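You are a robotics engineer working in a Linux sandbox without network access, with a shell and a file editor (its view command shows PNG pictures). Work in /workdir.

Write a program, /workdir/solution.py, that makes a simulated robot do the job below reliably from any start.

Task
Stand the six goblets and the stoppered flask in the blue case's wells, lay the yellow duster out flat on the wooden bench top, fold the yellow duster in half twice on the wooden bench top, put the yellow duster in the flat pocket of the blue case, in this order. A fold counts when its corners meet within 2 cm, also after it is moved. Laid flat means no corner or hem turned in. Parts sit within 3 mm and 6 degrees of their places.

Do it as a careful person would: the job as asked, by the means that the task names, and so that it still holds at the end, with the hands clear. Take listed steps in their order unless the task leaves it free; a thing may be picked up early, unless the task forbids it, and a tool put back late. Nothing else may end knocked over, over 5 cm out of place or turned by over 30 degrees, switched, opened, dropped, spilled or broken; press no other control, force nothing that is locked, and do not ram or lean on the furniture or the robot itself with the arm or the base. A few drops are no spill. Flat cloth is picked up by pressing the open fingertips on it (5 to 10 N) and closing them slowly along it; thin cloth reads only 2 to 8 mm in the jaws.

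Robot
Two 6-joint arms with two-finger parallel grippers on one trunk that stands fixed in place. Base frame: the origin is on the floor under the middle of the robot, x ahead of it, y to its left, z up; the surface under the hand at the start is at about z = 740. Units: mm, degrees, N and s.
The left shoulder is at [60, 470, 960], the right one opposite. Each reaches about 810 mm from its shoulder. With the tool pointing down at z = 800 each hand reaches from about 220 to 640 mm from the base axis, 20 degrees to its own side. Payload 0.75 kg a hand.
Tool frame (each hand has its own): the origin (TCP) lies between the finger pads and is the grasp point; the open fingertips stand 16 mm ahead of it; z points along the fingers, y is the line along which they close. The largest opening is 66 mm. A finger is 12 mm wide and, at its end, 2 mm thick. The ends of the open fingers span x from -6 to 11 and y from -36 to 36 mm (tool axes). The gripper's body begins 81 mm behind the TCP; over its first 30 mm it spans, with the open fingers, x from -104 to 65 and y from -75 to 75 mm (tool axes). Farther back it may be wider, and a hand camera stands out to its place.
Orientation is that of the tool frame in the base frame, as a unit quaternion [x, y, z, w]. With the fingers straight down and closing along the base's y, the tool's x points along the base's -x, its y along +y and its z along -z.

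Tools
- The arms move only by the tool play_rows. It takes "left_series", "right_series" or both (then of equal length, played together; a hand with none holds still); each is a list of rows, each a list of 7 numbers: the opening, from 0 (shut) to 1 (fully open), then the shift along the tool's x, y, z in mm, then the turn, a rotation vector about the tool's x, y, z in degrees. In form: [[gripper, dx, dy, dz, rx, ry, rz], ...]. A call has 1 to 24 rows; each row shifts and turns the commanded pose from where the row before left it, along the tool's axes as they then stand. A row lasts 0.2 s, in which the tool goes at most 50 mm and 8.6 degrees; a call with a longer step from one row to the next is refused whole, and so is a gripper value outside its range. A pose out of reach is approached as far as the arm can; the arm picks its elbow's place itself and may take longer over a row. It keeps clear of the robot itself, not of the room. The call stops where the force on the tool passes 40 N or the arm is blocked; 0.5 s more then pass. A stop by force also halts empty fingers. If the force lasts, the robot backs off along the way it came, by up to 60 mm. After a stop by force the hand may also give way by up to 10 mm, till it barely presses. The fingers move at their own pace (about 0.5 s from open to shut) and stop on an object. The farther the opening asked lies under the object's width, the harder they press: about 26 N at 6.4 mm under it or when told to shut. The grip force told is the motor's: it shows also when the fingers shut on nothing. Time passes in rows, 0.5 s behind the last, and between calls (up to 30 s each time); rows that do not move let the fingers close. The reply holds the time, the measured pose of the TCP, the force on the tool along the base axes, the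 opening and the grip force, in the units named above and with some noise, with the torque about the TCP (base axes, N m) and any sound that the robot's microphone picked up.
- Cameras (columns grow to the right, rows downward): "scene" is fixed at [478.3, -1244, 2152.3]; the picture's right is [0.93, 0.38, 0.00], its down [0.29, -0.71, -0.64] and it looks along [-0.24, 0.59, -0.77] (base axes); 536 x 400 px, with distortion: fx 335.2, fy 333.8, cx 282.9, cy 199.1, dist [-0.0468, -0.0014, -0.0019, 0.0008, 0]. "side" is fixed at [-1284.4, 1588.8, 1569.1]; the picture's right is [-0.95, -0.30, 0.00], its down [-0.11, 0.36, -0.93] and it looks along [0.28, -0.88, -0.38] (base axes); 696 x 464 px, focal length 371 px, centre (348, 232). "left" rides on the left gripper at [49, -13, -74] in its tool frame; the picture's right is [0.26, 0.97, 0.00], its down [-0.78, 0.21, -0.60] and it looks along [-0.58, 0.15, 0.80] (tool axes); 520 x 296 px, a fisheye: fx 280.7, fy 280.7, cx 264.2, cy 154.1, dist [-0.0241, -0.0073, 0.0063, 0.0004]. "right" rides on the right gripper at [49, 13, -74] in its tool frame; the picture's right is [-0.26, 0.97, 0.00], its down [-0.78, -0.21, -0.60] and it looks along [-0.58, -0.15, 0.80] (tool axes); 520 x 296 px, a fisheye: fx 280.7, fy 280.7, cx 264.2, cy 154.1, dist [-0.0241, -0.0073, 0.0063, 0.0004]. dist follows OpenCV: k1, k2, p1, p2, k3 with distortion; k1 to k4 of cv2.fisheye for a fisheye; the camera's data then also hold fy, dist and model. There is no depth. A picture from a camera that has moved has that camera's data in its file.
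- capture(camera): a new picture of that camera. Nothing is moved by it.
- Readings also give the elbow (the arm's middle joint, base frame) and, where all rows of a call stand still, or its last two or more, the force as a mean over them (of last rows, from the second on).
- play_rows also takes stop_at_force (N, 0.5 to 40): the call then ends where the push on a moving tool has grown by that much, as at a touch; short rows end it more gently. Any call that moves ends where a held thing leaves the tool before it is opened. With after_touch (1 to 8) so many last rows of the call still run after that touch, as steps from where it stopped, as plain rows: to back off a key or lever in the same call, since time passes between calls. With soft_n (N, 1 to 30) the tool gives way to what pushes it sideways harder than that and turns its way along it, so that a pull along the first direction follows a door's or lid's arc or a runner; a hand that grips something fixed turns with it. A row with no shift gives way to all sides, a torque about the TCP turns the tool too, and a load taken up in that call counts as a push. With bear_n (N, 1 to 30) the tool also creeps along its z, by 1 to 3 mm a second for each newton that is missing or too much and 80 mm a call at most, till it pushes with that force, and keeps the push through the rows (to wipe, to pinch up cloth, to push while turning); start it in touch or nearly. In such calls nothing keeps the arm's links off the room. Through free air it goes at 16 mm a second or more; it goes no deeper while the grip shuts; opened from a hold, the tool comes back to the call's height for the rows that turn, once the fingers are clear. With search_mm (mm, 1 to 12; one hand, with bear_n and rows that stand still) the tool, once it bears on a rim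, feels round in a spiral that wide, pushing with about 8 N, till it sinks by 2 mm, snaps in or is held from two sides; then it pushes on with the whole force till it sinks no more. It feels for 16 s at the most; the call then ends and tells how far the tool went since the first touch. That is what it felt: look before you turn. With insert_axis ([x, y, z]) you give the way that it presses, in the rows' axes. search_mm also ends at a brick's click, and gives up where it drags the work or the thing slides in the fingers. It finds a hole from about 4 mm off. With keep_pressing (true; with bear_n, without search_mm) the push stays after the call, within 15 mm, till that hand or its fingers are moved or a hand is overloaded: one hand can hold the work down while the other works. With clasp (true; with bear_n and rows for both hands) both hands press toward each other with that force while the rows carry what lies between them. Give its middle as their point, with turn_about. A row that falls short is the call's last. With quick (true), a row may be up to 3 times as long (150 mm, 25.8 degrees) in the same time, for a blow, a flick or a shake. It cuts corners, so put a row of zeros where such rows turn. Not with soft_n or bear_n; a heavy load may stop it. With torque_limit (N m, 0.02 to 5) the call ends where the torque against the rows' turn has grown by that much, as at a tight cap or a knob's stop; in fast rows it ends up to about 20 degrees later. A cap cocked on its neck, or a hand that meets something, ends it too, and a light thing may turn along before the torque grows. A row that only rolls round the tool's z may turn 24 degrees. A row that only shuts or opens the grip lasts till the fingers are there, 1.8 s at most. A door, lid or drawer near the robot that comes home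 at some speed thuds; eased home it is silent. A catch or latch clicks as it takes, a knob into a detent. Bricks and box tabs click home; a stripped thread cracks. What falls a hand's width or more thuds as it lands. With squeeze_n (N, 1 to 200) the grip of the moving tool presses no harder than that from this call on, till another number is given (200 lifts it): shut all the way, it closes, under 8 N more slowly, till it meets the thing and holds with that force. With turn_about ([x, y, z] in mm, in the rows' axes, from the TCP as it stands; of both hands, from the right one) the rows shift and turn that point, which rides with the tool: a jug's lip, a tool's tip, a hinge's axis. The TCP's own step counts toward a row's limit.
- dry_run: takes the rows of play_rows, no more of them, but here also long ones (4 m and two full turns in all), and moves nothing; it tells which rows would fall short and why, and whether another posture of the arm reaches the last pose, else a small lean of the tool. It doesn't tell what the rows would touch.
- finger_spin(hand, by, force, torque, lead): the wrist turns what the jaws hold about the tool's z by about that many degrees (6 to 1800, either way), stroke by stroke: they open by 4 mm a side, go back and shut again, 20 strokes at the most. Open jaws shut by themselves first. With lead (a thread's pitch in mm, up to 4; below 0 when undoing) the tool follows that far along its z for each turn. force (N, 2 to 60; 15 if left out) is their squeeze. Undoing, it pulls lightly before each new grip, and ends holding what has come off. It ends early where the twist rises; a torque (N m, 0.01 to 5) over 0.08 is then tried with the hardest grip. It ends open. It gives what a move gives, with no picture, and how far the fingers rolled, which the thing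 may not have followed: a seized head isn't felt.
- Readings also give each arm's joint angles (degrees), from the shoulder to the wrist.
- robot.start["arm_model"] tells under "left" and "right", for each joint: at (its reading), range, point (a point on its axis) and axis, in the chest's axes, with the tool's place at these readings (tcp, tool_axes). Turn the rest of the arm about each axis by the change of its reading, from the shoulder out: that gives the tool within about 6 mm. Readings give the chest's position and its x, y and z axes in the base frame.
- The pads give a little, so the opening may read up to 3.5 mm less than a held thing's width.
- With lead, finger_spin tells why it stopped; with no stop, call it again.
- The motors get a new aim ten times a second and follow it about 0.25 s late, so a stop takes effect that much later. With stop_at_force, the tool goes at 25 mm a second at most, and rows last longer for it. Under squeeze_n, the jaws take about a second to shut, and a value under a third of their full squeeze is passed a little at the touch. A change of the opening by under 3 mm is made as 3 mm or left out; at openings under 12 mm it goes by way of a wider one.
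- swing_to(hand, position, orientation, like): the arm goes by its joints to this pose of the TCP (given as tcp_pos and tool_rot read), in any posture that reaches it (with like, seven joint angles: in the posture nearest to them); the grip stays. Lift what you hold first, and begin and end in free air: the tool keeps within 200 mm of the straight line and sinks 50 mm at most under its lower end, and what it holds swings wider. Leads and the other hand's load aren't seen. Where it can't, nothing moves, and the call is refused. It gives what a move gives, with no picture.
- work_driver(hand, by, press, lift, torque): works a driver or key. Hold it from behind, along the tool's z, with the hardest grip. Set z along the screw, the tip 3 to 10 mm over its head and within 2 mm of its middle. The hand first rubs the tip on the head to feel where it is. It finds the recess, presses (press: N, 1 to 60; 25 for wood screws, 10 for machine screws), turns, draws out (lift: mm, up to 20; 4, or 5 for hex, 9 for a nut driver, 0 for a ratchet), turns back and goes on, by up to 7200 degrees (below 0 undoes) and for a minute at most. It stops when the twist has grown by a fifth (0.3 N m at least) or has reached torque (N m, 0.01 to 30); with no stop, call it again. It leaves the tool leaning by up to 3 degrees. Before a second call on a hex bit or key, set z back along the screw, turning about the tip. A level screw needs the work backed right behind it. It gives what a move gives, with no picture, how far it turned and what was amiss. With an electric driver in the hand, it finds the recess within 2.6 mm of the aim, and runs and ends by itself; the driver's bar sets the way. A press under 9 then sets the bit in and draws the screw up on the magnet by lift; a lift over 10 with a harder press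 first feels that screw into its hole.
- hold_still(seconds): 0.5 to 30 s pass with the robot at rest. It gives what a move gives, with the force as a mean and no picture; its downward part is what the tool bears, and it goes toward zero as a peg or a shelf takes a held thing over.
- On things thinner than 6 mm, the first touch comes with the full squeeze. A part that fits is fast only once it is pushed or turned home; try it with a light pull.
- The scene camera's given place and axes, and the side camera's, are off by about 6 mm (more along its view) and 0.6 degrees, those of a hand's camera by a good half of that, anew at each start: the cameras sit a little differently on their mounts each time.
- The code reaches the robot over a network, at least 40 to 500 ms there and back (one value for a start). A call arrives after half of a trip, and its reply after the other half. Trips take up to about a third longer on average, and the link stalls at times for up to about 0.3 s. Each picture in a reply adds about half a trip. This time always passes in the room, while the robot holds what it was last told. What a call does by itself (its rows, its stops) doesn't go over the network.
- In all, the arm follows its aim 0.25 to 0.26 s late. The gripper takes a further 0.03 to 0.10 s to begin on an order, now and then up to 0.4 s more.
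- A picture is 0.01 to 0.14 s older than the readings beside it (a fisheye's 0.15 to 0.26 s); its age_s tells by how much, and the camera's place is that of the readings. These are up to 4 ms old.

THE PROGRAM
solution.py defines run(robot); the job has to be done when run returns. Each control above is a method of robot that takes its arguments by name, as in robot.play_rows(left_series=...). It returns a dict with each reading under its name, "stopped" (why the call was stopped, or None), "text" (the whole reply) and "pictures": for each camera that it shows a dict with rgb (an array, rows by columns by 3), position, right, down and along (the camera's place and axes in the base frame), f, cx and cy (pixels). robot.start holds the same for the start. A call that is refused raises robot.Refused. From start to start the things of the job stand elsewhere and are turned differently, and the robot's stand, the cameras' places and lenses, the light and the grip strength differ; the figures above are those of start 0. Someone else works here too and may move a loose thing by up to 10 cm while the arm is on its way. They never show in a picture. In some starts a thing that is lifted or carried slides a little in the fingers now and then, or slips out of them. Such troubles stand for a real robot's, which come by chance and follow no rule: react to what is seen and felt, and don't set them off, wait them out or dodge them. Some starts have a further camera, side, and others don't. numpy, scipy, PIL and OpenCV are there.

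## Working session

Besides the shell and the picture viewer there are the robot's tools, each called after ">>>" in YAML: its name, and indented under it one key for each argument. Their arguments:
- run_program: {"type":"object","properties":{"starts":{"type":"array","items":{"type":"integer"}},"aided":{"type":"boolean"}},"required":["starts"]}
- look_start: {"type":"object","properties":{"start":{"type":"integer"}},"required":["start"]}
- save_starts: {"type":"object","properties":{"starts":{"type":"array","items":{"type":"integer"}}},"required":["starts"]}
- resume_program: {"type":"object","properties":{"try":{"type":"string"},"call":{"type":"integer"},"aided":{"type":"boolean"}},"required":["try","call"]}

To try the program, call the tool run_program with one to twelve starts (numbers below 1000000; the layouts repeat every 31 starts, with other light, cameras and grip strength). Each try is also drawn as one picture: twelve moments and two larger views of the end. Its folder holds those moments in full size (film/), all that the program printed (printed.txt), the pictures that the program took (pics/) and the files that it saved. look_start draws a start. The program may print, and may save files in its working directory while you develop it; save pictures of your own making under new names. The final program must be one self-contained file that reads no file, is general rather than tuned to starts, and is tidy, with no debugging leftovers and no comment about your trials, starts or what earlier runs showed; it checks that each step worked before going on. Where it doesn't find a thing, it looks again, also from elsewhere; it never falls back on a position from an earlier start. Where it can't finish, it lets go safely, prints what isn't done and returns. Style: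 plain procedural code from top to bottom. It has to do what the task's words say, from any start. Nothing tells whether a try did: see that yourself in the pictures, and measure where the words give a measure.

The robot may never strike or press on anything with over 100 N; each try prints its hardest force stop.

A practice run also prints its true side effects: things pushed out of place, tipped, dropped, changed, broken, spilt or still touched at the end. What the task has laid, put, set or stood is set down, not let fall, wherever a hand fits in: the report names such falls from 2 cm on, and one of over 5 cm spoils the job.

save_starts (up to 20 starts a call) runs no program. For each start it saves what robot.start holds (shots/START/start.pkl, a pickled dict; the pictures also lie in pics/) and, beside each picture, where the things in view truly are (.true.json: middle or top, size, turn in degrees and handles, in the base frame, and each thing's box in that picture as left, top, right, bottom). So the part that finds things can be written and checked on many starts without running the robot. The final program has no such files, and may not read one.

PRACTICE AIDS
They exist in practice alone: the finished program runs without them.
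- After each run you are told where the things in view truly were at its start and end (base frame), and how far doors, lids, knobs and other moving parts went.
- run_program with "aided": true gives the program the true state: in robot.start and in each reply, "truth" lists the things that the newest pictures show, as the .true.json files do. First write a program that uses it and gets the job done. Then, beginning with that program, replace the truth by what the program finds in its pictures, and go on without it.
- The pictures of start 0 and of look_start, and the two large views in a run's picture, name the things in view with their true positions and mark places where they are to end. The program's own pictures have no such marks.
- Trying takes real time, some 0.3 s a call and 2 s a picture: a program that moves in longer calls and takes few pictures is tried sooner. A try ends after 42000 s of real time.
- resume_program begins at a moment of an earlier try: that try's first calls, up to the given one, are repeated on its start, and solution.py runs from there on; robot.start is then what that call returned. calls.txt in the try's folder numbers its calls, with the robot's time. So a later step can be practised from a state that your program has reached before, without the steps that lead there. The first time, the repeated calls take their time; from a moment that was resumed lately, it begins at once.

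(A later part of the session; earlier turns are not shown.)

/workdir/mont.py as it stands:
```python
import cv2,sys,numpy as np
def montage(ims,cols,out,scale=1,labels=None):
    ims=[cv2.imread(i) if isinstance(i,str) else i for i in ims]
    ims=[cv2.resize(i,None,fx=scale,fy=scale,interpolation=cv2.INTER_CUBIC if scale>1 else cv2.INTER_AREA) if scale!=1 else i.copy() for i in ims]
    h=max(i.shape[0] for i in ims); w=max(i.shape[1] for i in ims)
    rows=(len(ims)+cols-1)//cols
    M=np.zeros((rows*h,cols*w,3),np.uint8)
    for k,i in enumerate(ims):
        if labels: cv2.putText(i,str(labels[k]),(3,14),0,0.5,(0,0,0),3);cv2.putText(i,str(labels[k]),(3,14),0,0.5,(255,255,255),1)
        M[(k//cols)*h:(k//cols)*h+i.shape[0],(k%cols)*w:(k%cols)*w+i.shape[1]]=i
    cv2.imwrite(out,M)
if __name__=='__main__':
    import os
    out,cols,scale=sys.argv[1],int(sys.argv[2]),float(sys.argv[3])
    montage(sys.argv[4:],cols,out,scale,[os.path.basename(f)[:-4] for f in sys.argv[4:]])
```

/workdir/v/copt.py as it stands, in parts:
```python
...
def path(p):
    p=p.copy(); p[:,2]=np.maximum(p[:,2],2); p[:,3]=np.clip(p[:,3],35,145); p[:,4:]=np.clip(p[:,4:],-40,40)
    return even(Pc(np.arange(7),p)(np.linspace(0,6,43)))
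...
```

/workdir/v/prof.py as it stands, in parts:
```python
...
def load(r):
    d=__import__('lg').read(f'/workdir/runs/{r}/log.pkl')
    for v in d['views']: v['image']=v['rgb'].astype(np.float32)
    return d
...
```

>>> run_program:
  starts: [212,213,214,215,216,217,218,219,220,221,222,223]

```text
start 212: the program ran to its end; ended at 3050 s after 1499 calls; force stops 0; side effects: none; picture: runs/103_start212/film.png
truly, at the start (base frame, mm): small goblet middle [315.0, -261.0, 782.0], turned 13.0 degrees; small goblet middle [293.0, -326.0, 782.0], turned -43.0 degrees; small goblet middle [376.0, -246.0, 782.0], turned -145.0 degrees; small goblet middle [358.0, -327.0, 782.0], turned -40.0 degrees; small goblet middle [439.0, -203.0, 782.0], turned 53.0 degrees; small goblet middle [510.0, -329.0, 782.0], turned -23.0 degrees; engraved flask middle [567.0, -255.0, 805.0], turned -6.0 degrees; flask stopper middle [565.0, -339.0, 771.0], turned 71.0 degrees; yellow duster middle [520.0, 326.0, 756.0], its own corners [[429.0, 315.0, 741.0], [457.0, 380.0, 765.0], [614.0, 312.0, 741.0], [488.0, 237.0, 747.0]], 28% lying open; wooden bench top top [630.0, 60.0, 740.0], turned 90.0 degrees; flat pocket of the blue case top [385.0, -67.0, 756.0], turned 90.0 degrees; goblet set board middle [445.0, -160.0, 753.0], turned -90.0 degrees; blue presentation case middle [445.0, -67.0, 767.0], turned -90.0 degrees; goblet set leaflet middle [765.0, -190.0, 873.0], turned -92.0 degrees
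truly, at the end (base frame, mm): small goblet middle [505.0, -91.0, 798.0], turned 37.0 degrees; small goblet middle [505.0, -138.0, 798.0], turned -80.0 degrees; small goblet middle [505.0, -43.0, 798.0], turned -85.0 degrees; small goblet middle [563.0, -139.0, 798.0], turned -27.0 degrees; small goblet middle [563.0, 5.0, 798.0], turned -8.0 degrees; small goblet middle [505.0, 5.0, 798.0], turned -35.0 degrees; engraved flask middle [563.0, -67.0, 821.0], turned 5.0 degrees; flask stopper middle [562.0, -68.0, 883.0], turned 9.0 degrees; yellow duster middle [379.0, -56.0, 763.0], its own corners [[441.0, 1.0, 758.0], [460.0, -5.0, 759.0], [461.0, -16.0, 768.0], [441.0, -3.0, 757.0]], 25% lying open; wooden bench top top [630.0, 60.0, 740.0], turned 90.0 degrees; flat pocket of the blue case top [384.0, -68.0, 756.0], turned 90.0 degrees; goblet set board middle [445.0, -160.0, 753.0], turned -90.0 degrees
  360 s: The goblets and the stoppered flask stand in their wells.
  367 s: The duster covers 27 % of its size and is taken up.
 1299 s: The duster is begun again: no two neighbouring corners were found.
 1326 s: The duster covers 22 % of its size and is taken up.
 2107 s: The duster lies flat.
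 2255 s: The duster is begun again: the duster does not lie as it should.
 2278 s: The duster covers 41 % of its size and is taken up.
 2675 s: The duster lies flat.
 2733 s: The duster is begun again: its halves came out unequal.
 2792 s: The duster lies flat.
 3046 s: The job is done.

start 213: the program ran to its end; ended at 1316 s after 597 calls; force stops 0; side effects: none; picture: runs/103_start213/film.png
truly, at the start (base frame, mm): small goblet middle [428.0, -280.0, 782.0], turned 84.0 degrees; small goblet middle [297.0, -297.0, 782.0], turned 114.0 degrees; small goblet middle [390.0, -225.0, 782.0], turned -90.0 degrees; small goblet middle [400.0, -348.0, 782.0], turned 21.0 degrees; small goblet middle [460.0, -225.0, 782.0], turned -90.0 degrees; small goblet middle [506.0, -318.0, 782.0], turned -3.0 degrees; engraved flask middle [527.0, -211.0, 805.0], turned 101.0 degrees; flask stopper middle [560.0, -310.0, 773.0], turned -90.0 degrees; yellow duster middle [547.0, 369.0, 756.0], its own corners [[466.0, 304.0, 741.0], [466.0, 388.0, 741.0], [642.0, 410.0, 741.0], [573.0, 276.0, 741.0]], 29% lying open; wooden bench top top [630.0, 60.0, 740.0], turned 90.0 degrees; flat pocket of the blue case top [385.0, -67.0, 756.0], turned 90.0 degrees; goblet set board middle [445.0, -160.0, 753.0], turned -90.0 degrees; blue presentation case middle [445.0, -67.0, 767.0], turned -90.0 degrees
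truly, at the end (base frame, mm): small goblet middle [557.0, -145.0, 798.0], turned 96.0 degrees; small goblet middle [499.0, -96.0, 798.0], turned 150.0 degrees; small goblet middle [557.0, 0.0, 798.0], turned 17.0 degrees; small goblet middle [499.0, -144.0, 798.0], turned 81.0 degrees; small goblet middle [499.0, 0.0, 798.0], turned -67.0 degrees; small goblet middle [499.0, -48.0, 798.0], turned 33.0 degrees; engraved flask middle [556.0, -72.0, 821.0], turned 111.0 degrees; flask stopper middle [556.0, -73.0, 885.0], turned -62.0 degrees; yellow duster middle [375.0, -57.0, 761.0], its own corners [[450.0, -13.0, 764.0], [452.0, -8.0, 758.0], [455.0, -8.0, 760.0], [449.0, -8.0, 761.0]], 25% lying open; wooden bench top top [630.0, 60.0, 740.0], turned 90.0 degrees; flat pocket of the blue case top [378.0, -72.0, 756.0], turned 90.0 degrees; goblet set board middle [445.0, -160.0, 753.0], turned -90.0 degrees
  530 s: The goblets and the stoppered flask stand in their wells.
  539 s: The duster covers 28 % of its size and is taken up.
  949 s: The duster lies flat.
 1310 s: The job is done.

start 214: the program ran to its end; ended at 4035 s after 1913 calls; force stops 0; side effects: none; picture: runs/103_start214/film.png
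truly, at the start (base frame, mm): small goblet middle [293.0, -267.0, 782.0], turned -148.0 degrees; small goblet middle [306.0, -332.0, 782.0], turned 16.0 degrees; small goblet middle [370.0, -246.0, 782.0], turned 175.0 degrees; small goblet middle [397.0, -351.0, 782.0], turned -64.0 degrees; small goblet middle [460.0, -225.0, 782.0], turned -90.0 degrees; small goblet middle [473.0, -287.0, 782.0], turned 156.0 degrees; engraved flask middle [555.0, -225.0, 805.0], turned -90.0 degrees; flask stopper middle [503.0, -205.0, 771.0], turned 2.0 degrees; yellow duster middle [489.0, 257.0, 757.0], its own corners [[417.0, 198.0, 741.0], [403.0, 275.0, 756.0], [581.0, 302.0, 741.0], [513.0, 178.0, 741.0]], 28% lying open; wooden bench top top [630.0, 60.0, 740.0], turned 90.0 degrees; flat pocket of the blue case top [384.0, -67.0, 756.0], turned 90.0 degrees; blue presentation case middle [445.0, -67.0, 767.0], turned -90.0 degrees; goblet set board middle [445.0, -160.0, 753.0], turned -90.0 degrees
truly, at the end (base frame, mm): small goblet middle [500.0, -96.0, 798.0], turned -123.0 degrees; small goblet middle [500.0, -144.0, 798.0], turned 76.0 degrees; small goblet middle [559.0, 1.0, 798.0], turned -65.0 degrees; small goblet middle [558.0, -144.0, 798.0], turned -40.0 degrees; small goblet middle [500.0, -48.0, 798.0], turned -66.0 degrees; small goblet middle [501.0, 0.0, 798.0], turned 131.0 degrees; engraved flask middle [559.0, -71.0, 821.0], turned -77.0 degrees; flask stopper middle [558.0, -72.0, 884.0], turned -64.0 degrees; yellow duster middle [385.0, -68.0, 766.0], its own corners [[450.0, -13.0, 767.0], [437.0, -9.0, 767.0], [443.0, -1.0, 758.0], [438.0, 3.0, 757.0]], 22% lying open; wooden bench top top [630.0, 60.0, 740.0], turned 90.0 degrees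; flat pocket of the blue case top [380.0, -71.0, 756.0], turned 90.0 degrees; goblet set board middle [445.0, -160.0, 753.0], turned -90.0 degrees
  467 s: The goblets and the stoppered flask stand in their wells.
  474 s: The duster covers 29 % of its size and is taken up.
 1303 s: The duster is begun again: no two neighbouring corners were found.
 1327 s: The duster covers 34 % of its size and is taken up.
 2057 s: The duster is begun again: no two neighbouring corners were found.
 2081 s: The duster covers 21 % of its size and is taken up.
 2370 s: The duster lies flat.
 2449 s: The duster is begun again: its halves came out unequal.
 2478 s: The duster lies flat.
 2559 s: The duster is begun again: its halves came out unequal.
 2643 s: The duster lies flat.
 2843 s: The duster is begun again: the corners do not meet after the second fold.
 2861 s: The duster covers 27 % of its size and is taken up.
 3720 s: The duster lies flat.
 4031 s: The job is done.

start 215: the program ran to its end; ended at 1931 s after 859 calls; force stops 0; side effects: none; picture: runs/103_start215/film.png
truly, at the start (base frame, mm): small goblet middle [444.0, -371.0, 782.0], turned -146.0 degrees; small goblet middle [320.0, -360.0, 782.0], turned -90.0 degrees; small goblet middle [390.0, -275.0, 782.0], turned -90.0 degrees; small goblet middle [390.0, -360.0, 782.0], turned -90.0 degrees; small goblet middle [464.0, -313.0, 782.0], turned -161.0 degrees; small goblet middle [538.0, -408.0, 782.0], turned -102.0 degrees; engraved flask middle [555.0, -275.0, 805.0], turned -90.0 degrees; flask stopper middle [337.0, -308.0, 771.0], turned 47.0 degrees; yellow duster middle [576.0, 250.0, 758.0], its own corners [[505.0, 234.0, 741.0], [520.0, 301.0, 759.0], [687.0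, 251.0, 741.0], [605.0, 169.0, 741.0]], 24% lying open; wooden bench top top [630.0, 10.0, 740.0], turned 90.0 degrees; flat pocket of the blue case top [384.0, -117.0, 756.0], turned 90.0 degrees; goblet set board middle [445.0, -210.0, 753.0], turned -90.0 degrees; blue presentation case middle [445.0, -117.0, 767.0], turned -90.0 degrees
truly, at the end (base frame, mm): small goblet middle [558.0, -192.0, 798.0], turned -122.0 degrees; small goblet middle [501.0, -192.0, 798.0], turned 5.0 degrees; small goblet middle [501.0, -95.0, 798.0], turned -66.0 degrees; small goblet middle [502.0, -144.0, 798.0], turned -42.0 degrees; small goblet middle [559.0, -48.0, 798.0], turned 175.0 degrees; small goblet middle [502.0, -48.0, 798.0], turned -67.0 degrees; engraved flask middle [559.0, -121.0, 821.0], turned -75.0 degrees; flask stopper middle [559.0, -121.0, 883.0], turned 112.0 degrees; yellow duster middle [379.0, -108.0, 765.0], its own corners [[455.0, -54.0, 761.0], [451.0, -58.0, 761.0], [449.0, -64.0, 763.0], [453.0, -74.0, 760.0]], 24% lying open; wooden bench top top [630.0, 10.0, 740.0], turned 90.0 degrees; flat pocket of the blue case top [381.0, -120.0, 756.0], turned 90.0 degrees; goblet set board middle [445.0, -210.0, 753.0], turned -90.0 degrees; blue presentation case middle [441.0, -120.0, 767.0], turned -90.0 degrees
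  477 s: The goblets and the stoppered flask stand in their wells.
  496 s: The duster covers 24 % of its size and is taken up.
 1194 s: The duster is begun again: no two neighbouring corners were found.
 1226 s: The duster covers 26 % of its size and is taken up.
 1623 s: The duster lies flat.
 1926 s: The job is done.

start 216: the program ran to its end; ended at 2730 s after 1221 calls; force stops 0; side effects: none; picture: runs/103_start216/film.png
truly, at the start (base frame, mm): small goblet middle [296.0, -237.0, 782.0], turned 32.0 degrees; small goblet middle [323.0, -325.0, 782.0], turned -61.0 degrees; small goblet middle [382.0, -218.0, 782.0], turned 85.0 degrees; small goblet middle [399.0, -272.0, 782.0], turned -99.0 degrees; small goblet middle [460.0, -225.0, 782.0], turned -90.0 degrees; small goblet middle [505.0, -321.0, 782.0], turned -145.0 degrees; engraved flask middle [516.0, -246.0, 805.0], turned -86.0 degrees; yellow duster middle [552.0, 335.0, 758.0], its own corners [[452.0, 302.0, 741.0], [488.0, 370.0, 752.0], [649.0, 367.0, 741.0], [576.0, 250.0, 741.0]], 27% lying open; wooden bench top top [630.0, 60.0, 740.0], turned 90.0 degrees; flat pocket of the blue case top [385.0, -67.0, 756.0], turned 90.0 degrees; goblet set board middle [445.0, -160.0, 753.0], turned -90.0 degrees; blue presentation case middle [445.0, -67.0, 767.0], turned -90.0 degrees
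truly, at the end (base frame, mm): small goblet middle [500.0, -144.0, 798.0], turned 68.0 degrees; small goblet middle [501.0, -96.0, 798.0], turned -13.0 degrees; small goblet middle [558.0, -144.0, 798.0], turned 85.0 degrees; small goblet middle [501.0, -47.0, 798.0], turned -100.0 degrees; small goblet middle [559.0, 0.0, 798.0], turned -6.0 degrees; small goblet middle [500.0, 0.0, 798.0], turned -158.0 degrees; engraved flask middle [558.0, -73.0, 821.0], turned -110.0 degrees; flask stopper middle [557.0, -73.0, 882.0], turned 6.0 degrees; yellow duster middle [386.0, -66.0, 769.0], its own corners [[447.0, -8.0, 763.0], [451.0, -5.0, 764.0], [453.0, -8.0, 761.0], [437.0, -7.0, 769.0]], 22% lying open; wooden bench top top [630.0, 60.0, 740.0], turned 90.0 degrees; flat pocket of the blue case top [380.0, -72.0, 756.0], turned 90.0 degrees; goblet set board middle [445.0, -160.0, 753.0], turned -90.0 degrees
truly, parts that move: light switch rocker turns from -7 (shut) to 7 (open) degrees: 7 at the start, 7 to 7 on the way, 7 at the end
  485 s: The goblets and the stoppered flask stand in their wells.
  494 s: The duster covers 24 % of its size and is taken up.
 1095 s: The duster covers 96 % of its size and is taken up.
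 1422 s: The duster lies flat.
 1741 s: The duster is begun again: it does not lie neatly in the pocket.
 1756 s: The duster covers 28 % of its size and is taken up.
 2443 s: The duster lies flat.
 2726 s: The job is done.

start 217: the program ran to its end; ended at 1163 s after 567 calls; force stops 0; side effects: none; picture: runs/103_start217/film.png
truly, at the start (base frame, mm): small goblet middle [298.0, -294.0, 782.0], turned -166.0 degrees; small goblet middle [320.0, -360.0, 782.0], turned -90.0 degrees; small goblet middle [403.0, -401.0, 782.0], turned -44.0 degrees; small goblet middle [371.0, -333.0, 782.0], turned 104.0 degrees; small goblet middle [476.0, -309.0, 782.0], turned 21.0 degrees; small goblet middle [460.0, -360.0, 782.0], turned -90.0 degrees; engraved flask middle [555.0, -275.0, 805.0], turned -90.0 degrees; flask stopper middle [586.0, -402.0, 771.0], turned -147.0 degrees; yellow duster middle [487.0, 283.0, 756.0], its own corners [[417.0, 275.0, 741.0], [419.0, 335.0, 764.0], [610.0, 336.0, 741.0], [460.0, 209.0, 745.0]], 25% lying open; wooden bench top top [630.0, 10.0, 740.0], turned 90.0 degrees; flat pocket of the blue case top [384.0, -117.0, 756.0], turned 90.0 degrees; goblet set board middle [445.0, -210.0, 753.0], turned -90.0 degrees; blue presentation case middle [445.0, -117.0, 767.0], turned -90.0 degrees
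truly, at the end (base frame, mm): small goblet middle [504.0, -193.0, 798.0], turned -119.0 degrees; small goblet middle [560.0, -194.0, 798.0], turned -78.0 degrees; small goblet middle [504.0, -97.0, 798.0], turned 16.0 degrees; small goblet middle [503.0, -146.0, 798.0], turned 152.0 degrees; small goblet middle [561.0, -49.0, 798.0], turned 5.0 degrees; small goblet middle [504.0, -49.0, 798.0], turned -73.0 degrees; engraved flask middle [561.0, -121.0, 821.0], turned -72.0 degrees; flask stopper middle [561.0, -122.0, 883.0], turned -99.0 degrees; yellow duster middle [381.0, -113.0, 761.0], its own corners [[451.0, -64.0, 765.0], [456.0, -63.0, 758.0], [459.0, -59.0, 759.0], [454.0, -62.0, 765.0]], 26% lying open; wooden bench top top [630.0, 10.0, 740.0], turned 90.0 degrees; flat pocket of the blue case top [383.0, -120.0, 756.0], turned 90.0 degrees; goblet set board middle [445.0, -210.0, 753.0], turned -90.0 degrees; blue presentation case middle [443.0, -121.0, 767.0], turned -90.0 degrees
  388 s: The goblets and the stoppered flask stand in their wells.
  396 s: The duster covers 25 % of its size and is taken up.
  887 s: The duster lies flat.
 1159 s: The job is done.

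start 218: the program ran to its end; ended at 3178 s after 1549 calls; force stops 0; side effects: none; picture: runs/103_start218/film.png
truly, at the start (base frame, mm): small goblet middle [306.0, -279.0, 782.0], turned 85.0 degrees; small goblet middle [332.0, -335.0, 782.0], turned 36.0 degrees; small goblet middle [401.0, -325.0, 782.0], turned -32.0 degrees; small goblet middle [515.0, -308.0, 782.0], turned -166.0 degrees; small goblet middle [401.0, -255.0, 782.0], turned -5.0 degrees; small goblet middle [467.0, -230.0, 782.0], turned 77.0 degrees; engraved flask middle [555.0, -225.0, 805.0], turned -90.0 degrees; flask stopper middle [560.0, -310.0, 773.0], turned -90.0 degrees; yellow duster middle [497.0, 329.0, 756.0], its own corners [[417.0, 279.0, 741.0], [420.0, 354.0, 750.0], [600.0, 387.0, 741.0], [507.0, 237.0, 747.0]], 28% lying open; wooden bench top top [630.0, 60.0, 740.0], turned 90.0 degrees; flat pocket of the blue case top [384.0, -67.0, 756.0], turned 90.0 degrees; goblet set board middle [445.0, -160.0, 753.0], turned -90.0 degrees; blue presentation case middle [445.0, -67.0, 767.0], turned -90.0 degrees; goblet set leaflet middle [799.0, -155.0, 873.0], turned -87.0 degrees
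truly, at the end (base frame, mm): small goblet middle [503.0, -93.0, 798.0], turned 85.0 degrees; small goblet middle [503.0, -141.0, 798.0], turned 1.0 degrees; small goblet middle [560.0, -141.0, 798.0], turned -20.0 degrees; small goblet middle [503.0, 2.0, 798.0], turned -105.0 degrees; small goblet middle [503.0, -45.0, 798.0], turned 19.0 degrees; small goblet middle [561.0, 2.0, 798.0], turned -156.0 degrees; engraved flask middle [561.0, -70.0, 821.0], turned -76.0 degrees; flask stopper middle [560.0, -71.0, 883.0], turned -101.0 degrees; yellow duster middle [382.0, -66.0, 761.0], its own corners [[451.0, 1.0, 758.0], [423.0, -25.0, 758.0], [440.0, -5.0, 765.0], [426.0, -13.0, 763.0]], 26% lying open; wooden bench top top [630.0, 60.0, 740.0], turned 90.0 degrees; flat pocket of the blue case top [382.0, -69.0, 756.0], turned 90.0 degrees; goblet set board middle [445.0, -160.0, 753.0], turned -90.0 degrees
  370 s: The goblets and the stoppered flask stand in their wells.
  376 s: The duster covers 28 % of its size and is taken up.
  570 s: The duster lies flat.
  658 s: The duster is begun again: the corners do not meet after the first fold.
  668 s: The duster covers 49 % of its size and is taken up.
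  845 s: The duster covers 62 % of its size and is taken up.
 1237 s: The duster lies flat.
 1323 s: The duster is begun again: its halves came out unequal.
 1389 s: The duster lies flat.
 1466 s: The duster is begun again: its halves came out unequal.
 1494 s: The duster lies flat.
 1568 s: The duster is begun again: its halves came out unequal.
 1596 s: The duster lies flat.
 1680 s: The duster is begun again: the corners do not meet after the first fold.
 1690 s: The duster covers 53 % of its size and is taken up.
 2421 s: The duster lies flat.
 2509 s: The duster is begun again: the corners do not meet after the first fold.
 2519 s: The duster covers 51 % of its size and is taken up.
 2903 s: The duster lies flat.
 3174 s: The job is done.

start 219: the program ran to its end; ended at 1234 s after 694 calls; force stops 0; side effects: none; picture: runs/103_start219/film.png
truly, at the start (base frame, mm): small goblet middle [305.0, -217.0, 782.0], turned -112.0 degrees; small goblet middle [479.0, -200.0, 782.0], turned -168.0 degrees; small goblet middle [372.0, -164.0, 782.0], turned -90.0 degrees; small goblet middle [386.0, -233.0, 782.0], turned 71.0 degrees; small goblet middle [505.0, -263.0, 782.0], turned -132.0 degrees; small goblet middle [431.0, -289.0, 782.0], turned -109.0 degrees; engraved flask middle [569.0, -190.0, 805.0], turned -136.0 degrees; flask stopper middle [563.0, -327.0, 751.0], turned -158.0 degrees; yellow duster middle [533.0, 387.0, 755.0], its own corners [[471.0, 319.0, 741.0], [438.0, 377.0, 758.0], [609.0, 474.0, 741.0], [569.0, 309.0, 748.0]], 31% lying open; wooden bench top top [630.0, 110.0, 740.0], turned 90.0 degrees; flat pocket of the blue case top [385.0, -17.0, 756.0], turned 90.0 degrees; goblet set board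 middle [445.0, -110.0, 753.0], turned -90.0 degrees; blue presentation case middle [445.0, -17.0, 767.0], turned -90.0 degrees
truly, at the end (base frame, mm): small goblet middle [497.0, -94.0, 798.0], turned -112.0 degrees; small goblet middle [557.0, 49.0, 798.0], turned -51.0 degrees; small goblet middle [500.0, 50.0, 798.0], turned 5.0 degrees; small goblet middle [499.0, -45.0, 798.0], turned 95.0 degrees; small goblet middle [499.0, 2.0, 798.0], turned -73.0 degrees; small goblet middle [556.0, -94.0, 798.0], turned -97.0 degrees; engraved flask middle [557.0, -23.0, 821.0], turned -126.0 degrees; flask stopper middle [557.0, -24.0, 883.0], turned 3.0 degrees; yellow duster middle [533.0, 387.0, 755.0], its own corners [[471.0, 319.0, 741.0], [438.0, 377.0, 758.0], [609.0, 474.0, 741.0], [569.0, 309.0, 748.0]], 31% lying open; wooden bench top top [630.0, 110.0, 740.0], turned 90.0 degrees; flat pocket of the blue case top [378.0, -20.0, 756.0], turned 89.0 degrees; goblet set board middle [445.0, -110.0, 753.0], turned -90.0 degrees
truly, parts that move: brown carton front bottom flap turns from 90 (shut) to 0 (open) degrees: 0 at the start, 0 to 0 on the way, 0 at the end; brown carton left bottom flap turns from 90 (shut) to 0 (open) degrees: 0 at the start, 0 to 0 on the way, 0 at the end
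 1226 s: Stopped, because not all of the goblets, the flask and its stopper could be found and reached. Not done: the goblets and the stoppered flask are not all in their wells; the duster is not folded and in the pocket.

start 220: the program ran to its end; ended at 995 s after 510 calls; force stops 0; side effects: none; picture: runs/103_start220/film.png
truly, at the start (base frame, mm): small goblet middle [522.0, -309.0, 782.0], turned 81.0 degrees; small goblet middle [310.0, -241.0, 782.0], turned -147.0 degrees; small goblet middle [375.0, -161.0, 782.0], turned -26.0 degrees; small goblet middle [423.0, -244.0, 782.0], turned -159.0 degrees; small goblet middle [484.0, -172.0, 782.0], turned -30.0 degrees; small goblet middle [450.0, -302.0, 782.0], turned -76.0 degrees; engraved flask middle [555.0, -175.0, 805.0], turned -90.0 degrees; flask stopper middle [511.0, -257.0, 771.0], turned 36.0 degrees; yellow duster middle [518.0, 335.0, 757.0], its own corners [[425.0, 293.0, 741.0], [437.0, 372.0, 741.0], [604.0, 340.0, 741.0], [515.0, 242.0, 741.0]], 29% lying open; wooden bench top top [630.0, 110.0, 740.0], turned 90.0 degrees; flat pocket of the blue case top [384.0, -17.0, 756.0], turned 90.0 degrees; goblet set board middle [445.0, -110.0, 753.0], turned -90.0 degrees; blue presentation case middle [445.0, -17.0, 767.0], turned -90.0 degrees
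truly, at the end (base frame, mm): small goblet middle [503.0, 5.0, 798.0], turned 151.0 degrees; small goblet middle [502.0, -92.0, 798.0], turned -110.0 degrees; small goblet middle [504.0, 52.0, 798.0], turned 69.0 degrees; small goblet middle [560.0, -92.0, 798.0], turned 163.0 degrees; small goblet middle [562.0, 52.0, 798.0], turned 78.0 degrees; small goblet middle [503.0, -44.0, 798.0], turned -39.0 degrees; engraved flask middle [561.0, -21.0, 821.0], turned -101.0 degrees; yellow duster middle [385.0, -9.0, 762.0], its own corners [[454.0, 53.0, 759.0], [450.0, 50.0, 760.0], [450.0, 50.0, 761.0], [452.0, 50.0, 758.0]], 24% lying open; wooden bench top top [630.0, 110.0, 740.0], turned 90.0 degrees; flat pocket of the blue case top [382.0, -19.0, 756.0], turned 89.0 degrees; goblet set board middle [445.0, -110.0, 753.0], turned -90.0 degrees
  353 s: The goblets and the stoppered flask stand in their wells.
  362 s: The duster covers 29 % of its size and is taken up.
  714 s: The duster lies flat.
  991 s: The job is done.

start 221: the program ran to its end; ended at 2801 s after 1357 calls; force stops 0; side effects: none; picture: runs/103_start221/film.png
truly, at the start (base frame, mm): small goblet middle [295.0, -262.0, 782.0], turned -166.0 degrees; small goblet middle [303.0, -333.0, 782.0], turned -4.0 degrees; small goblet middle [498.0, -204.0, 782.0], turned -86.0 degrees; small goblet middle [410.0, -313.0, 782.0], turned 13.0 degrees; small goblet middle [443.0, -256.0, 782.0], turned 39.0 degrees; small goblet middle [549.0, -399.0, 756.0], turned -2.0 degrees; engraved flask middle [587.0, -225.0, 805.0], turned 38.0 degrees; flask stopper middle [487.0, -391.0, 751.0], turned 5.0 degrees; yellow duster middle [582.0, 328.0, 755.0],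 its own corners [[500.0, 244.0, 751.0], [493.0, 325.0, 741.0], [648.0, 371.0, 741.0], [619.0, 240.0, 741.0]], 29% lying open; wooden bench top top [630.0, 60.0, 740.0], turned 90.0 degrees; flat pocket of the blue case top [385.0, -67.0, 756.0], turned 90.0 degrees; goblet set board middle [445.0, -160.0, 753.0], turned -90.0 degrees; blue presentation case middle [445.0, -67.0, 767.0], turned -90.0 degrees
truly, at the end (base frame, mm): small goblet middle [556.0, -147.0, 798.0], turned -179.0 degrees; small goblet middle [499.0, -98.0, 798.0], turned 32.0 degrees; small goblet middle [558.0, -2.0, 798.0], turned -107.0 degrees; small goblet middle [500.0, -50.0, 798.0], turned 47.0 degrees; small goblet middle [500.0, -2.0, 798.0], turned 14.0 degrees; small goblet middle [498.0, -146.0, 798.0], turned -165.0 degrees; engraved flask middle [557.0, -75.0, 821.0], turned 50.0 degrees; flask stopper middle [556.0, -75.0, 884.0], turned 160.0 degrees; yellow duster middle [375.0, -59.0, 764.0], its own corners [[448.0, -9.0, 770.0], [447.0, -19.0, 769.0], [446.0, -14.0, 770.0], [438.0, -16.0, 765.0]], 23% lying open; wooden bench top top [630.0, 60.0, 740.0], turned 90.0 degrees; flat pocket of the blue case top [378.0, -72.0, 756.0], turned 89.0 degrees; goblet set board middle [445.0, -160.0, 753.0], turned -90.0 degrees
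  626 s: The goblets and the stoppered flask stand in their wells.
  641 s: The duster covers 27 % of its size and is taken up.
 1317 s: The duster lies flat.
 1406 s: The duster is begun again: its halves came out unequal.
 1437 s: The duster lies flat.
 1523 s: The duster is begun again: its halves came out unequal.
 1860 s: The duster lies flat.
 1946 s: The duster is begun again: its halves came out unequal.
 2200 s: The duster lies flat.
 2288 s: The duster is begun again: its halves came out unequal.
 2486 s: The duster lies flat.
 2797 s: The job is done.

start 222: the program ran to its end; ended at 4266 s after 1793 calls; force stops 0; side effects: none; picture: runs/103_start222/film.png
truly, at the start (base frame, mm): small goblet middle [320.0, -175.0, 782.0], turned -90.0 degrees; small goblet middle [544.0, -304.0, 782.0], turned 91.0 degrees; small goblet middle [402.0, -183.0, 782.0], turned 148.0 degrees; small goblet middle [356.0, -273.0, 782.0], turned -117.0 degrees; small goblet middle [473.0, -201.0, 782.0], turned 78.0 degrees; small goblet middle [460.0, -260.0, 782.0], turned -90.0 degrees; engraved flask middle [555.0, -175.0, 805.0], turned -90.0 degrees; flask stopper middle [523.0, -251.0, 771.0], turned -90.0 degrees; yellow duster middle [471.0, 350.0, 756.0], its own corners [[368.0, 333.0, 741.0], [399.0, 370.0, 766.0], [571.0, 409.0, 741.0], [481.0, 261.0, 741.0]], 28% lying open; wooden bench top top [630.0, 110.0, 740.0], turned 90.0 degrees; flat pocket of the blue case top [384.0, -17.0, 756.0], turned 90.0 degrees; goblet set board middle [445.0, -110.0, 753.0], turned -90.0 degrees; blue presentation case middle [445.0, -17.0, 767.0], turned -90.0 degrees
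truly, at the end (base frame, mm): small goblet middle [500.0, -44.0, 798.0], turned -114.0 degrees; small goblet middle [500.0, 3.0, 798.0], turned 103.0 degrees; small goblet middle [559.0, 51.0, 798.0], turned -80.0 degrees; small goblet middle [499.0, -92.0, 798.0], turned -140.0 degrees; small goblet middle [502.0, 52.0, 798.0], turned 53.0 degrees; small goblet middle [558.0, -92.0, 798.0], turned -78.0 degrees; engraved flask middle [558.0, -21.0, 821.0], turned -81.0 degrees; flask stopper middle [557.0, -21.0, 883.0], turned -30.0 degrees; yellow duster middle [389.0, -7.0, 765.0], its own corners [[451.0, 52.0, 762.0], [452.0, 49.0, 762.0], [454.0, 48.0, 762.0], [451.0, 51.0, 757.0]], 22% lying open; wooden bench top top [630.0, 110.0, 740.0], turned 90.0 degrees; flat pocket of the blue case top [380.0, -19.0, 756.0], turned 89.0 degrees; goblet set board middle [445.0, -110.0, 753.0], turned -90.0 degrees
  420 s: The goblets and the stoppered flask stand in their wells.
  430 s: The duster covers 26 % of its size and is taken up.
  877 s: The duster lies flat.
 1201 s: The duster is begun again: it does not lie neatly in the pocket.
 1248 s: The duster covers 20 % of its size and is taken up.
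 1535 s: The duster lies flat.
 1742 s: The duster is begun again: the corners do not meet after the second fold.
 1765 s: The duster covers 28 % of its size and is taken up.
 2427 s: The duster lies flat.
 2511 s: The duster is begun again: its halves came out unequal.
 2768 s: The duster lies flat.
 2861 s: The duster is begun again: its halves came out unequal.
 2991 s: The duster lies flat.
 3213 s: The duster is begun again: a corner has flopped over in the second fold.
 3232 s: The duster covers 27 % of its size and is taken up.
 3495 s: The duster lies flat.
 3580 s: The duster is begun again: its halves came out unequal.
 3898 s: The duster lies flat.
 4261 s: The job is done.

start 223: the program ran to its end; ended at 1087 s after 481 calls; force stops 0; side effects: none; picture: runs/103_start223/film.png
truly, at the start (base frame, mm): small goblet middle [305.0, -215.0, 782.0], turned 35.0 degrees; small goblet middle [434.0, -258.0, 782.0], turned 167.0 degrees; small goblet middle [382.0, -232.0, 782.0], turned -2.0 degrees; small goblet middle [370.0, -295.0, 782.0], turned 82.0 degrees; small goblet middle [491.0, -251.0, 782.0], turned -58.0 degrees; small goblet middle [464.0, -328.0, 782.0], turned 11.0 degrees; engraved flask middle [555.0, -225.0, 805.0], turned -90.0 degrees; flask stopper middle [519.0, -349.0, 771.0], turned 167.0 degrees; yellow duster middle [561.0, 275.0, 756.0], its own corners [[465.0, 251.0, 741.0], [500.0, 303.0, 767.0], [662.0, 293.0, 741.0], [559.0, 191.0, 741.0]], 26% lying open; wooden bench top top [630.0, 60.0, 740.0], turned 90.0 degrees; flat pocket of the blue case top [385.0, -67.0, 756.0], turned 90.0 degrees; goblet set board middle [445.0, -160.0, 753.0], turned -90.0 degrees; blue presentation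 case middle [445.0, -67.0, 767.0], turned -90.0 degrees
truly, at the end (base frame, mm): small goblet middle [500.0, -143.0, 798.0], turned 95.0 degrees; small goblet middle [500.0, 1.0, 798.0], turned -134.0 degrees; small goblet middle [558.0, -142.0, 798.0], turned -2.0 degrees; small goblet middle [500.0, -94.0, 798.0], turned 118.0 degrees; small goblet middle [558.0, 1.0, 798.0], turned 1.0 degrees; small goblet middle [500.0, -47.0, 798.0], turned 47.0 degrees; engraved flask middle [558.0, -71.0, 821.0], turned -76.0 degrees; flask stopper middle [558.0, -71.0, 883.0], turned -145.0 degrees; yellow duster middle [380.0, -67.0, 762.0], its own corners [[437.0, -5.0, 767.0], [452.0, -7.0, 758.0], [453.0, -5.0, 760.0], [442.0, -5.0, 761.0]], 25% lying open; wooden bench top top [630.0, 60.0, 740.0], turned 90.0 degrees; flat pocket of the blue case top [379.0, -71.0, 756.0], turned 90.0 degrees; goblet set board middle [445.0, -160.0, 753.0], turned -90.0 degrees
  435 s: The goblets and the stoppered flask stand in their wells.
  443 s: The duster covers 24 % of its size and is taken up.
  736 s: The duster lies flat.
 1082 s: The job is done.
```

```bash
cd /workdir && ls runs/103_start219 && ls runs/103_start219/pics | wc -l && ls runs/103_start219/pics | tail -30 | head -12; head -c 600 runs/103_start219/calls.txt; cat v/top.py | head -40; cat v/last.py
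```

```text
calls.txt
film
film.png
pics
printed.txt
solution.py
478
676_right.json
676_right.png
695_right.json
695_right.png
697_right.json
697_right.png
699_right.json
699_right.png
701_right.json
701_right.png
705_right.json
705_right.png
1 0.8 s swing_to
2 3.0 s play_rows
3 3.8 s swing_to
4 5.6 s play_rows
5 5.7 s capture
6 7.8 s play_rows
7 7.9 s capture
8 9.6 s play_rows
9 9.7 s capture
10 13.0 s play_rows
11 13.1 s capture
12 15.2 s play_rows
13 15.3 s capture
14 17.6 s play_rows
15 17.7 s capture
16 19.4 s play_rows
17 19.5 s capture
18 22.3 s play_rows
19 25.3 s play_rows
20 25.4 s capture
21 27.4 s play_rows
22 27.4 s capture
23 30.1 s play_rows
24 30.2 s capture
25 32.4 s play_rows
26 32.5 s capture
27 35.4 s play_rows
28 35.5 s capture
29 38.6 s play_rows
30 42.8 s play_rows
31 42.9 s capture
32 45.2 s play_rows
33 45.# top.py RUN_startS:N[,N..] ... : bird's-eye crops round the yellow patch of the N-th last left pictures
import sys,glob,os,cv2,json,numpy as np
sys.path.insert(0,'/workdir')
from mont import montage
def proj(j,P):
    R=np.array([j['right'],j['down'],j['along']]); c=(P-np.array(j['position']))@R.T
    r=np.hypot(c[...,0],c[...,1]); th=np.arctan2(r,c[...,2]); k=j['dist']
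    d=th*(1+k[0]*th**2+k[1]*th**4+k[2]*th**6+k[3]*th**8)/np.maximum(r,1e-9)
    return (c[...,0]*d*j['f']+j['cx']).astype(np.float32),(c[...,1]*d*j['fy']+j['cy']).astype(np.float32)
def crop(f,half=110,px=1.6):
    im=cv2.imread(f); j=json.load(open(f[:-3]+'json'))
    def warp(x0,y0,h,s,z):
        x,y=np.meshgrid(np.arange(x0+h,x0-h,-1/s),np.arange(y0+h,y0-h,-1/s),indexing='ij')
        u,v=proj(j,np.stack([x,y,z+0*x],-1)); return cv2.remap(im,u,v,cv2.INTER_CUBIC),x,y
    w,x,y=warp(450,250,520,0.4,745)
    b,g,r=[w[...,i].astype(float) for i in range(3)]
    m=((g>1.6*b)&(g>110)&(g>0.7*r)&(r>g)).astype(np.uint8)
    m=cv2.morphologyEx(m,cv2.MORPH_OPEN,np.ones((13,13)))
    if not m.any(): return warp(400,300,half,px,745)[0]
    x0,y0=x[m>0].mean(),y[m>0].mean()
    return warp(x0,y0,half,px,760 if y0<40 else 744)[0]
if __name__=='__main__':
    ims=[];lab=[];cols=0
    for a in sys.argv[2:]:
        run,ns=a.split(':'); ns=ns.split(','); cols=max(cols,len(ns))
        fs=sorted(glob.glob(f'runs/{run}/pics/*_left.png'),key=lambda f:int(os.path.basename(f).split('_')[0]))
        for n in ns:
            h=float(sys.argv[1]); ims.append(crop(fs[-int(n)],h,130/h)); lab.append(run[-3:]+' '+os.path.basename(fs[-int(n)])[:-9])
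    montage(ims,min(cols,6),'v/o.png',1,lab)
import sys,glob,os,cv2,json,numpy as np
sys.path.insert(0,'/workdir')
from mont import montage
run=sys.argv[1]; back=int(sys.argv[2]); starts=sys.argv[3:]
ims=[];lab=[]
for s in starts:
    fs=sorted(glob.glob(f'runs/{run}_start{s}/pics/*_left.png'),key=lambda f:int(os.path.basename(f).split('_')[0]))
    ims.append(cv2.imread(fs[-back])); lab.append(s+' '+os.path.basename(fs[-back]))
montage(ims,3,'v/o.png',1,lab)
```

```bash
cd /workdir && sed -n 280,320p src/h_set.py | cut -c1-200; sed -n 373,408p src/g_set_see.py | cut -c1-220
```

```text
        else:
            travel(T, WORLD.get("rods") or rods_about([]))
        views.append(snap("right"))
        views[-1]["tag"] = "set"  #DEV
        if len(views) == 1:
            refind_case(views[0])
        else:
            follow_case(views[-1], 0.3)
    things = find_set(views)
    WORLD["rods"] = rods_about(things)
    things = check_stopper(things)
    for kind in set(sought) & set(missing_from(things)):
        for T in find_strays(views, kind)[:3]:
            if kind in missing_from(things) and room_for(middle_of(kind, T)[None], WORLD["rods"]) > 0:
                things = things + examine(kind, T, things)
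                WORLD["rods"] = rods_about(things)
    for view in views: view["things"] = things  #DEV
    return things


def look_closely(thing, planned, at, others):
    """Look at a thing from just before the pose `at`; returns its pose, or None if it is not there."""
    kind = thing["kind"]
    ARM["right"]["grip"] = opening_for(thing, planned)
    travel(backed_off(at), rods_about(others + [thing]))
    play({"right": still_rows("right", 1)})
    if thing.get("place") == "mouth":
        return thing["T"]
    view = snap("right")
    eye = view["T"][:3, 3]
    leave_out([view], [other for other in others if length(other["T"][:3, 3] - eye) < length(thing["T"][:3, 3] - eye)])
    T, share = fit_thing([view], kind, thing["T"], (5, 5, 1, 0.5, 0.5, 0.5) if on_end(thing["T"]) else LOOSE, 6.0)
    if kind == "stopper" and "place" not in thing or kind == "goblet" and not on_end(thing["T"]):
        anew = fit_resting([view], kind, carry(thing["T"], SEEN_AT[kind] * UP), 7.0)
        T, share = anew if anew[1] > share + (0.2 if thing.get("examined") else 0.08) else (T, share + 0.08)
    if "place" in thing:
        T, share = max((T, share), fit_thing([view], kind, thing["T"], (4, 4, 3, 8, 8, 1), 6.0), key=lambda fit: fit[1])
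    dev_print("take", kind, T is not None and gap(T, thing["T"]).round(1), round(share, 2)); view["things"] = [dict(kind=kind, T=T)] * (T is not None); view["tag"] = "take"  #DEV
    return tidied(T) if share > (0.2 if kind == "flask" and thing.get("examined") else 0.4) else None


def found_in_mouth(views, flask):
    """As found_at, for the stopper in close pictures, which also show whether it is cocked, high or upside down."""
    for view in views:
        seen, share = fit_thing([view], "flask", flask, (3, 3, 3, 0.5, 0.5, 0.5), 6.0)
        dev_print("  flask", gap(seen, flask).round(1), round(share, 2))  #DEV
        if share > 0.3:
            view["T"] = flask @ inverse(seen) @ view["T"]
    leave_out(views, [dict(kind="flask", T=shifted(flask, -3 * UP))])
    guesses = [pose(height * UP) for height in (0, 3, 6)]
    guesses += [pose(lean / 4 * UP - lean / 12 * toward(side), spin(lean * toward(side + 90)))
                for lean in (11, 24) for side in range(0, 360, 45)]
    fits = [fit_thing(views, "stopper", flask @ PLUGGED @ guess @ way_up, (2, 2, 2, 6, 6, 1), 3.0)
            for guess in guesses for way_up in (np.eye(4), END_FOR_END)]
    T, share = max(fits, key=lambda fit: fit[1] + 0.03 * fit[0][2, 2])
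    off = middle_of("stopper", T) - middle_of("stopper", flask @ PLUGGED)
    dev_print("PLUG", off.round(1), round(share, 2), [round(max(fit[1] for fit in fits[k::2]), 2) for k in (0, 1)], round(np.degrees(np.arccos(T[2, 2]))), [(t["centre"], t["tilt"]) for t in dev_truth("flask stopper")])  
    for view in views: view["things"] = [dict(kind="stopper", T=T), dict(kind="flask", T=flask)]  #DEV
    slack = 1 + 0.25 * WORLD["seated"].count("mouth")
    home = off[2] < 1.6 * slack and length(off[:2]) < 1.8 * slack and T[2, 2] > np.cos(np.radians(4.5 * slack))
    return [dict(kind="stopper", T=T, share=1.0, place="mouth", home=home, examined=True)] * (share > 0.3)


def missing_from(things):
    kinds = [thing["kind"] for thing in things]
    return ["goblet"] * (6 - kinds.count("goblet")) + [kind for kind in ("flask", "stopper") if kind not in kinds]


def find_set(views):
    """All things of the set that these pictures show."""
    things = [thing for kind, well in PLACES for thing in found_at(views, kind, well, well_pose(well))]
    for flask in [thing for thing in things if thing["kind"] == "flask"]:
        things += found_at(views, "stopper", "mouth", flask["T"] @ PLUGGED)
    leave_out(views, things)
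    things += find_standing(views)
    small = [kind for kind in missing_from(things) if kind != "flask"]
    return things + (find_resting(views, small) if small else [])
```

```bash
cd /workdir && python3 - <<'E'
import glob,os,json,numpy as np,cv2,sys
sys.path.insert(0,'.')
from mont import montage
fs=sorted(glob.glob('runs/103_start219/pics/*_right.png'),key=lambda f:int(os.path.basename(f).split('_')[0]))
calls={int(l.split()[0]):l.split()[1] for l in open('runs/103_start219/calls.txt')}
out=[]
for i,f in enumerate(fs):
    j=json.load(open(f[:-3]+'json')); n=int(os.path.basename(f).split('_')[0])
    if 55<=i<=125: out.append("%d:%d%s"%(i,n,np.round(j['position']).astype(int).tolist()))
print(' '.join(out).replace(', ',','))
E
```

```text
55:195[427,-147,899] 56:201[342,-38,1056] 57:203[394,-132,1067] 58:205[347,-306,1151] 59:207[409,-146,1150] 60:211[478,-223,956] 61:216[480,-79,955] 62:218[482,-78,934] 63:224[343,-37,1060] 64:226[394,-130,1068] 65:228[346,-307,1149] 66:230[411,-141,1151] 67:234[552,-298,947] 68:237[532,-321,944] 69:240[537,-350,943] 70:244[589,-376,905] 71:252[342,-38,1058] 72:254[396,-130,1067] 73:256[352,-308,1149] 74:258[413,-144,1151] 75:262[520,-306,947] 76:265[500,-327,945] 77:268[504,-357,945] 78:271[565,-342,917] 79:279[343,-41,1058] 80:281[396,-131,1068] 81:283[349,-308,1147] 82:285[409,-144,1151] 83:288[340,-39,1056] 84:290[396,-131,1069] 85:292[350,-307,1151] 86:294[412,-144,1151] 87:296[473,-182,1048] 88:298[278,-24,1100] 89:300[291,-80,1096] 90:302[254,-220,1111] 91:304[298,-305,1108] 92:307[513,-315,1097] 93:310[504,-299,944] 94:313[488,-323,945] 95:316[492,-351,945] 96:320[510,-310,913] 97:327[344,-36,1056] 98:329[395,-131,1067] 99:331[350,-304,1146] 100:333[410,-144,1153] 101:336[343,-39,1059] 102:338[396,-131,1068] 103:340[351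,-306,1148] 104:342[410,-143,1154] 105:344[511,-320,1098] 106:346[296,-308,1110] 107:348[254,-219,1109] 108:350[290,-81,1100] 109:352[281,-20,1100] 110:354[475,-187,1056] 111:357[341,-38,1063] 112:359[396,-132,1069] 113:361[351,-305,1150] 114:363[410,-145,1154] 115:365[473,-184,1049] 116:367[278,-19,1101] 117:369[291,-82,1098] 118:371[251,-222,1108] 119:373[298,-305,1109] 120:375[511,-316,1102] 121:379[500,-293,948] 122:382[484,-316,944] 123:385[489,-345,942] 124:388[522,-308,916] 125:395[344,-40,1056]
```

```bash
cd /workdir && python3 - <<'E'
import glob,os,json,numpy as np,cv2,sys
sys.path.insert(0,'.')
from mont import montage
fs=sorted(glob.glob('runs/103_start219/pics/*_right.png'),key=lambda f:int(os.path.basename(f).split('_')[0]))
out=[];sel=[]
for i,f in enumerate(fs):
    j=json.load(open(f[:-3]+'json')); n=int(os.path.basename(f).split('_')[0])
    if i>=67 and j['position'][2]<1000:
        out.append("%d%s"%(n,np.round(j['position']).astype(int).tolist()))
        if j['position'][2]<935 or j['position'][1]>-150: sel.append(f)
print(' '.join(out).replace(', ',','))
sel=sel[:24]
montage([cv2.imread(f)[30:270,130:400] for f in sel],6,'v/o.png',0.9,[os.path.basename(f)[:3] for f in sel])
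E
```

```text
234[552,-298,947] 237[532,-321,944] 240[537,-350,943] 244[589,-376,905] 262[520,-306,947] 265[500,-327,945] 268[504,-357,945] 271[565,-342,917] 310[504,-299,944] 313[488,-323,945] 316[492,-351,945] 320[510,-310,913] 379[500,-293,948] 382[484,-316,944] 385[489,-345,942] 388[522,-308,916] 405[485,-309,945] 408[467,-333,943] 411[472,-362,946] 414[423,-346,893] 452[496,-321,945] 455[477,-344,944] 458[481,-374,945] 461[432,-363,897] 478[503,-321,947] 481[484,-342,943] 484[488,-370,946] 487[465,-338,908] 504[505,-326,943] 507[485,-348,942] 510[488,-376,945] 513[524,-374,913] 529[515,-327,948] 533[495,-349,946] 536[497,-376,946] 539[482,-353,904] 555[556,-331,944] 558[536,-351,946] 562[538,-378,945] 566[595,-408,907] 582[549,-321,947] 585[530,-342,946] 588[532,-368,946] 592[586,-480,828] 608[555,-314,946] 611[536,-337,949] 614[538,-362,945] 617[578,-358,915] 634[536,-305,947] 637[517,-325,945] 640[520,-354,944] 643[624,-399,873] 650[502,-31,987] 654[498,-29,985] 670[427,4,937] 673[462,-98,966] 676[549,-161,942] 705[427,6,942] 708[461,-97,968] 711[549,-161,946] 737[428,6,942] 740[458,-98,966] 743[550,-162,947]
```

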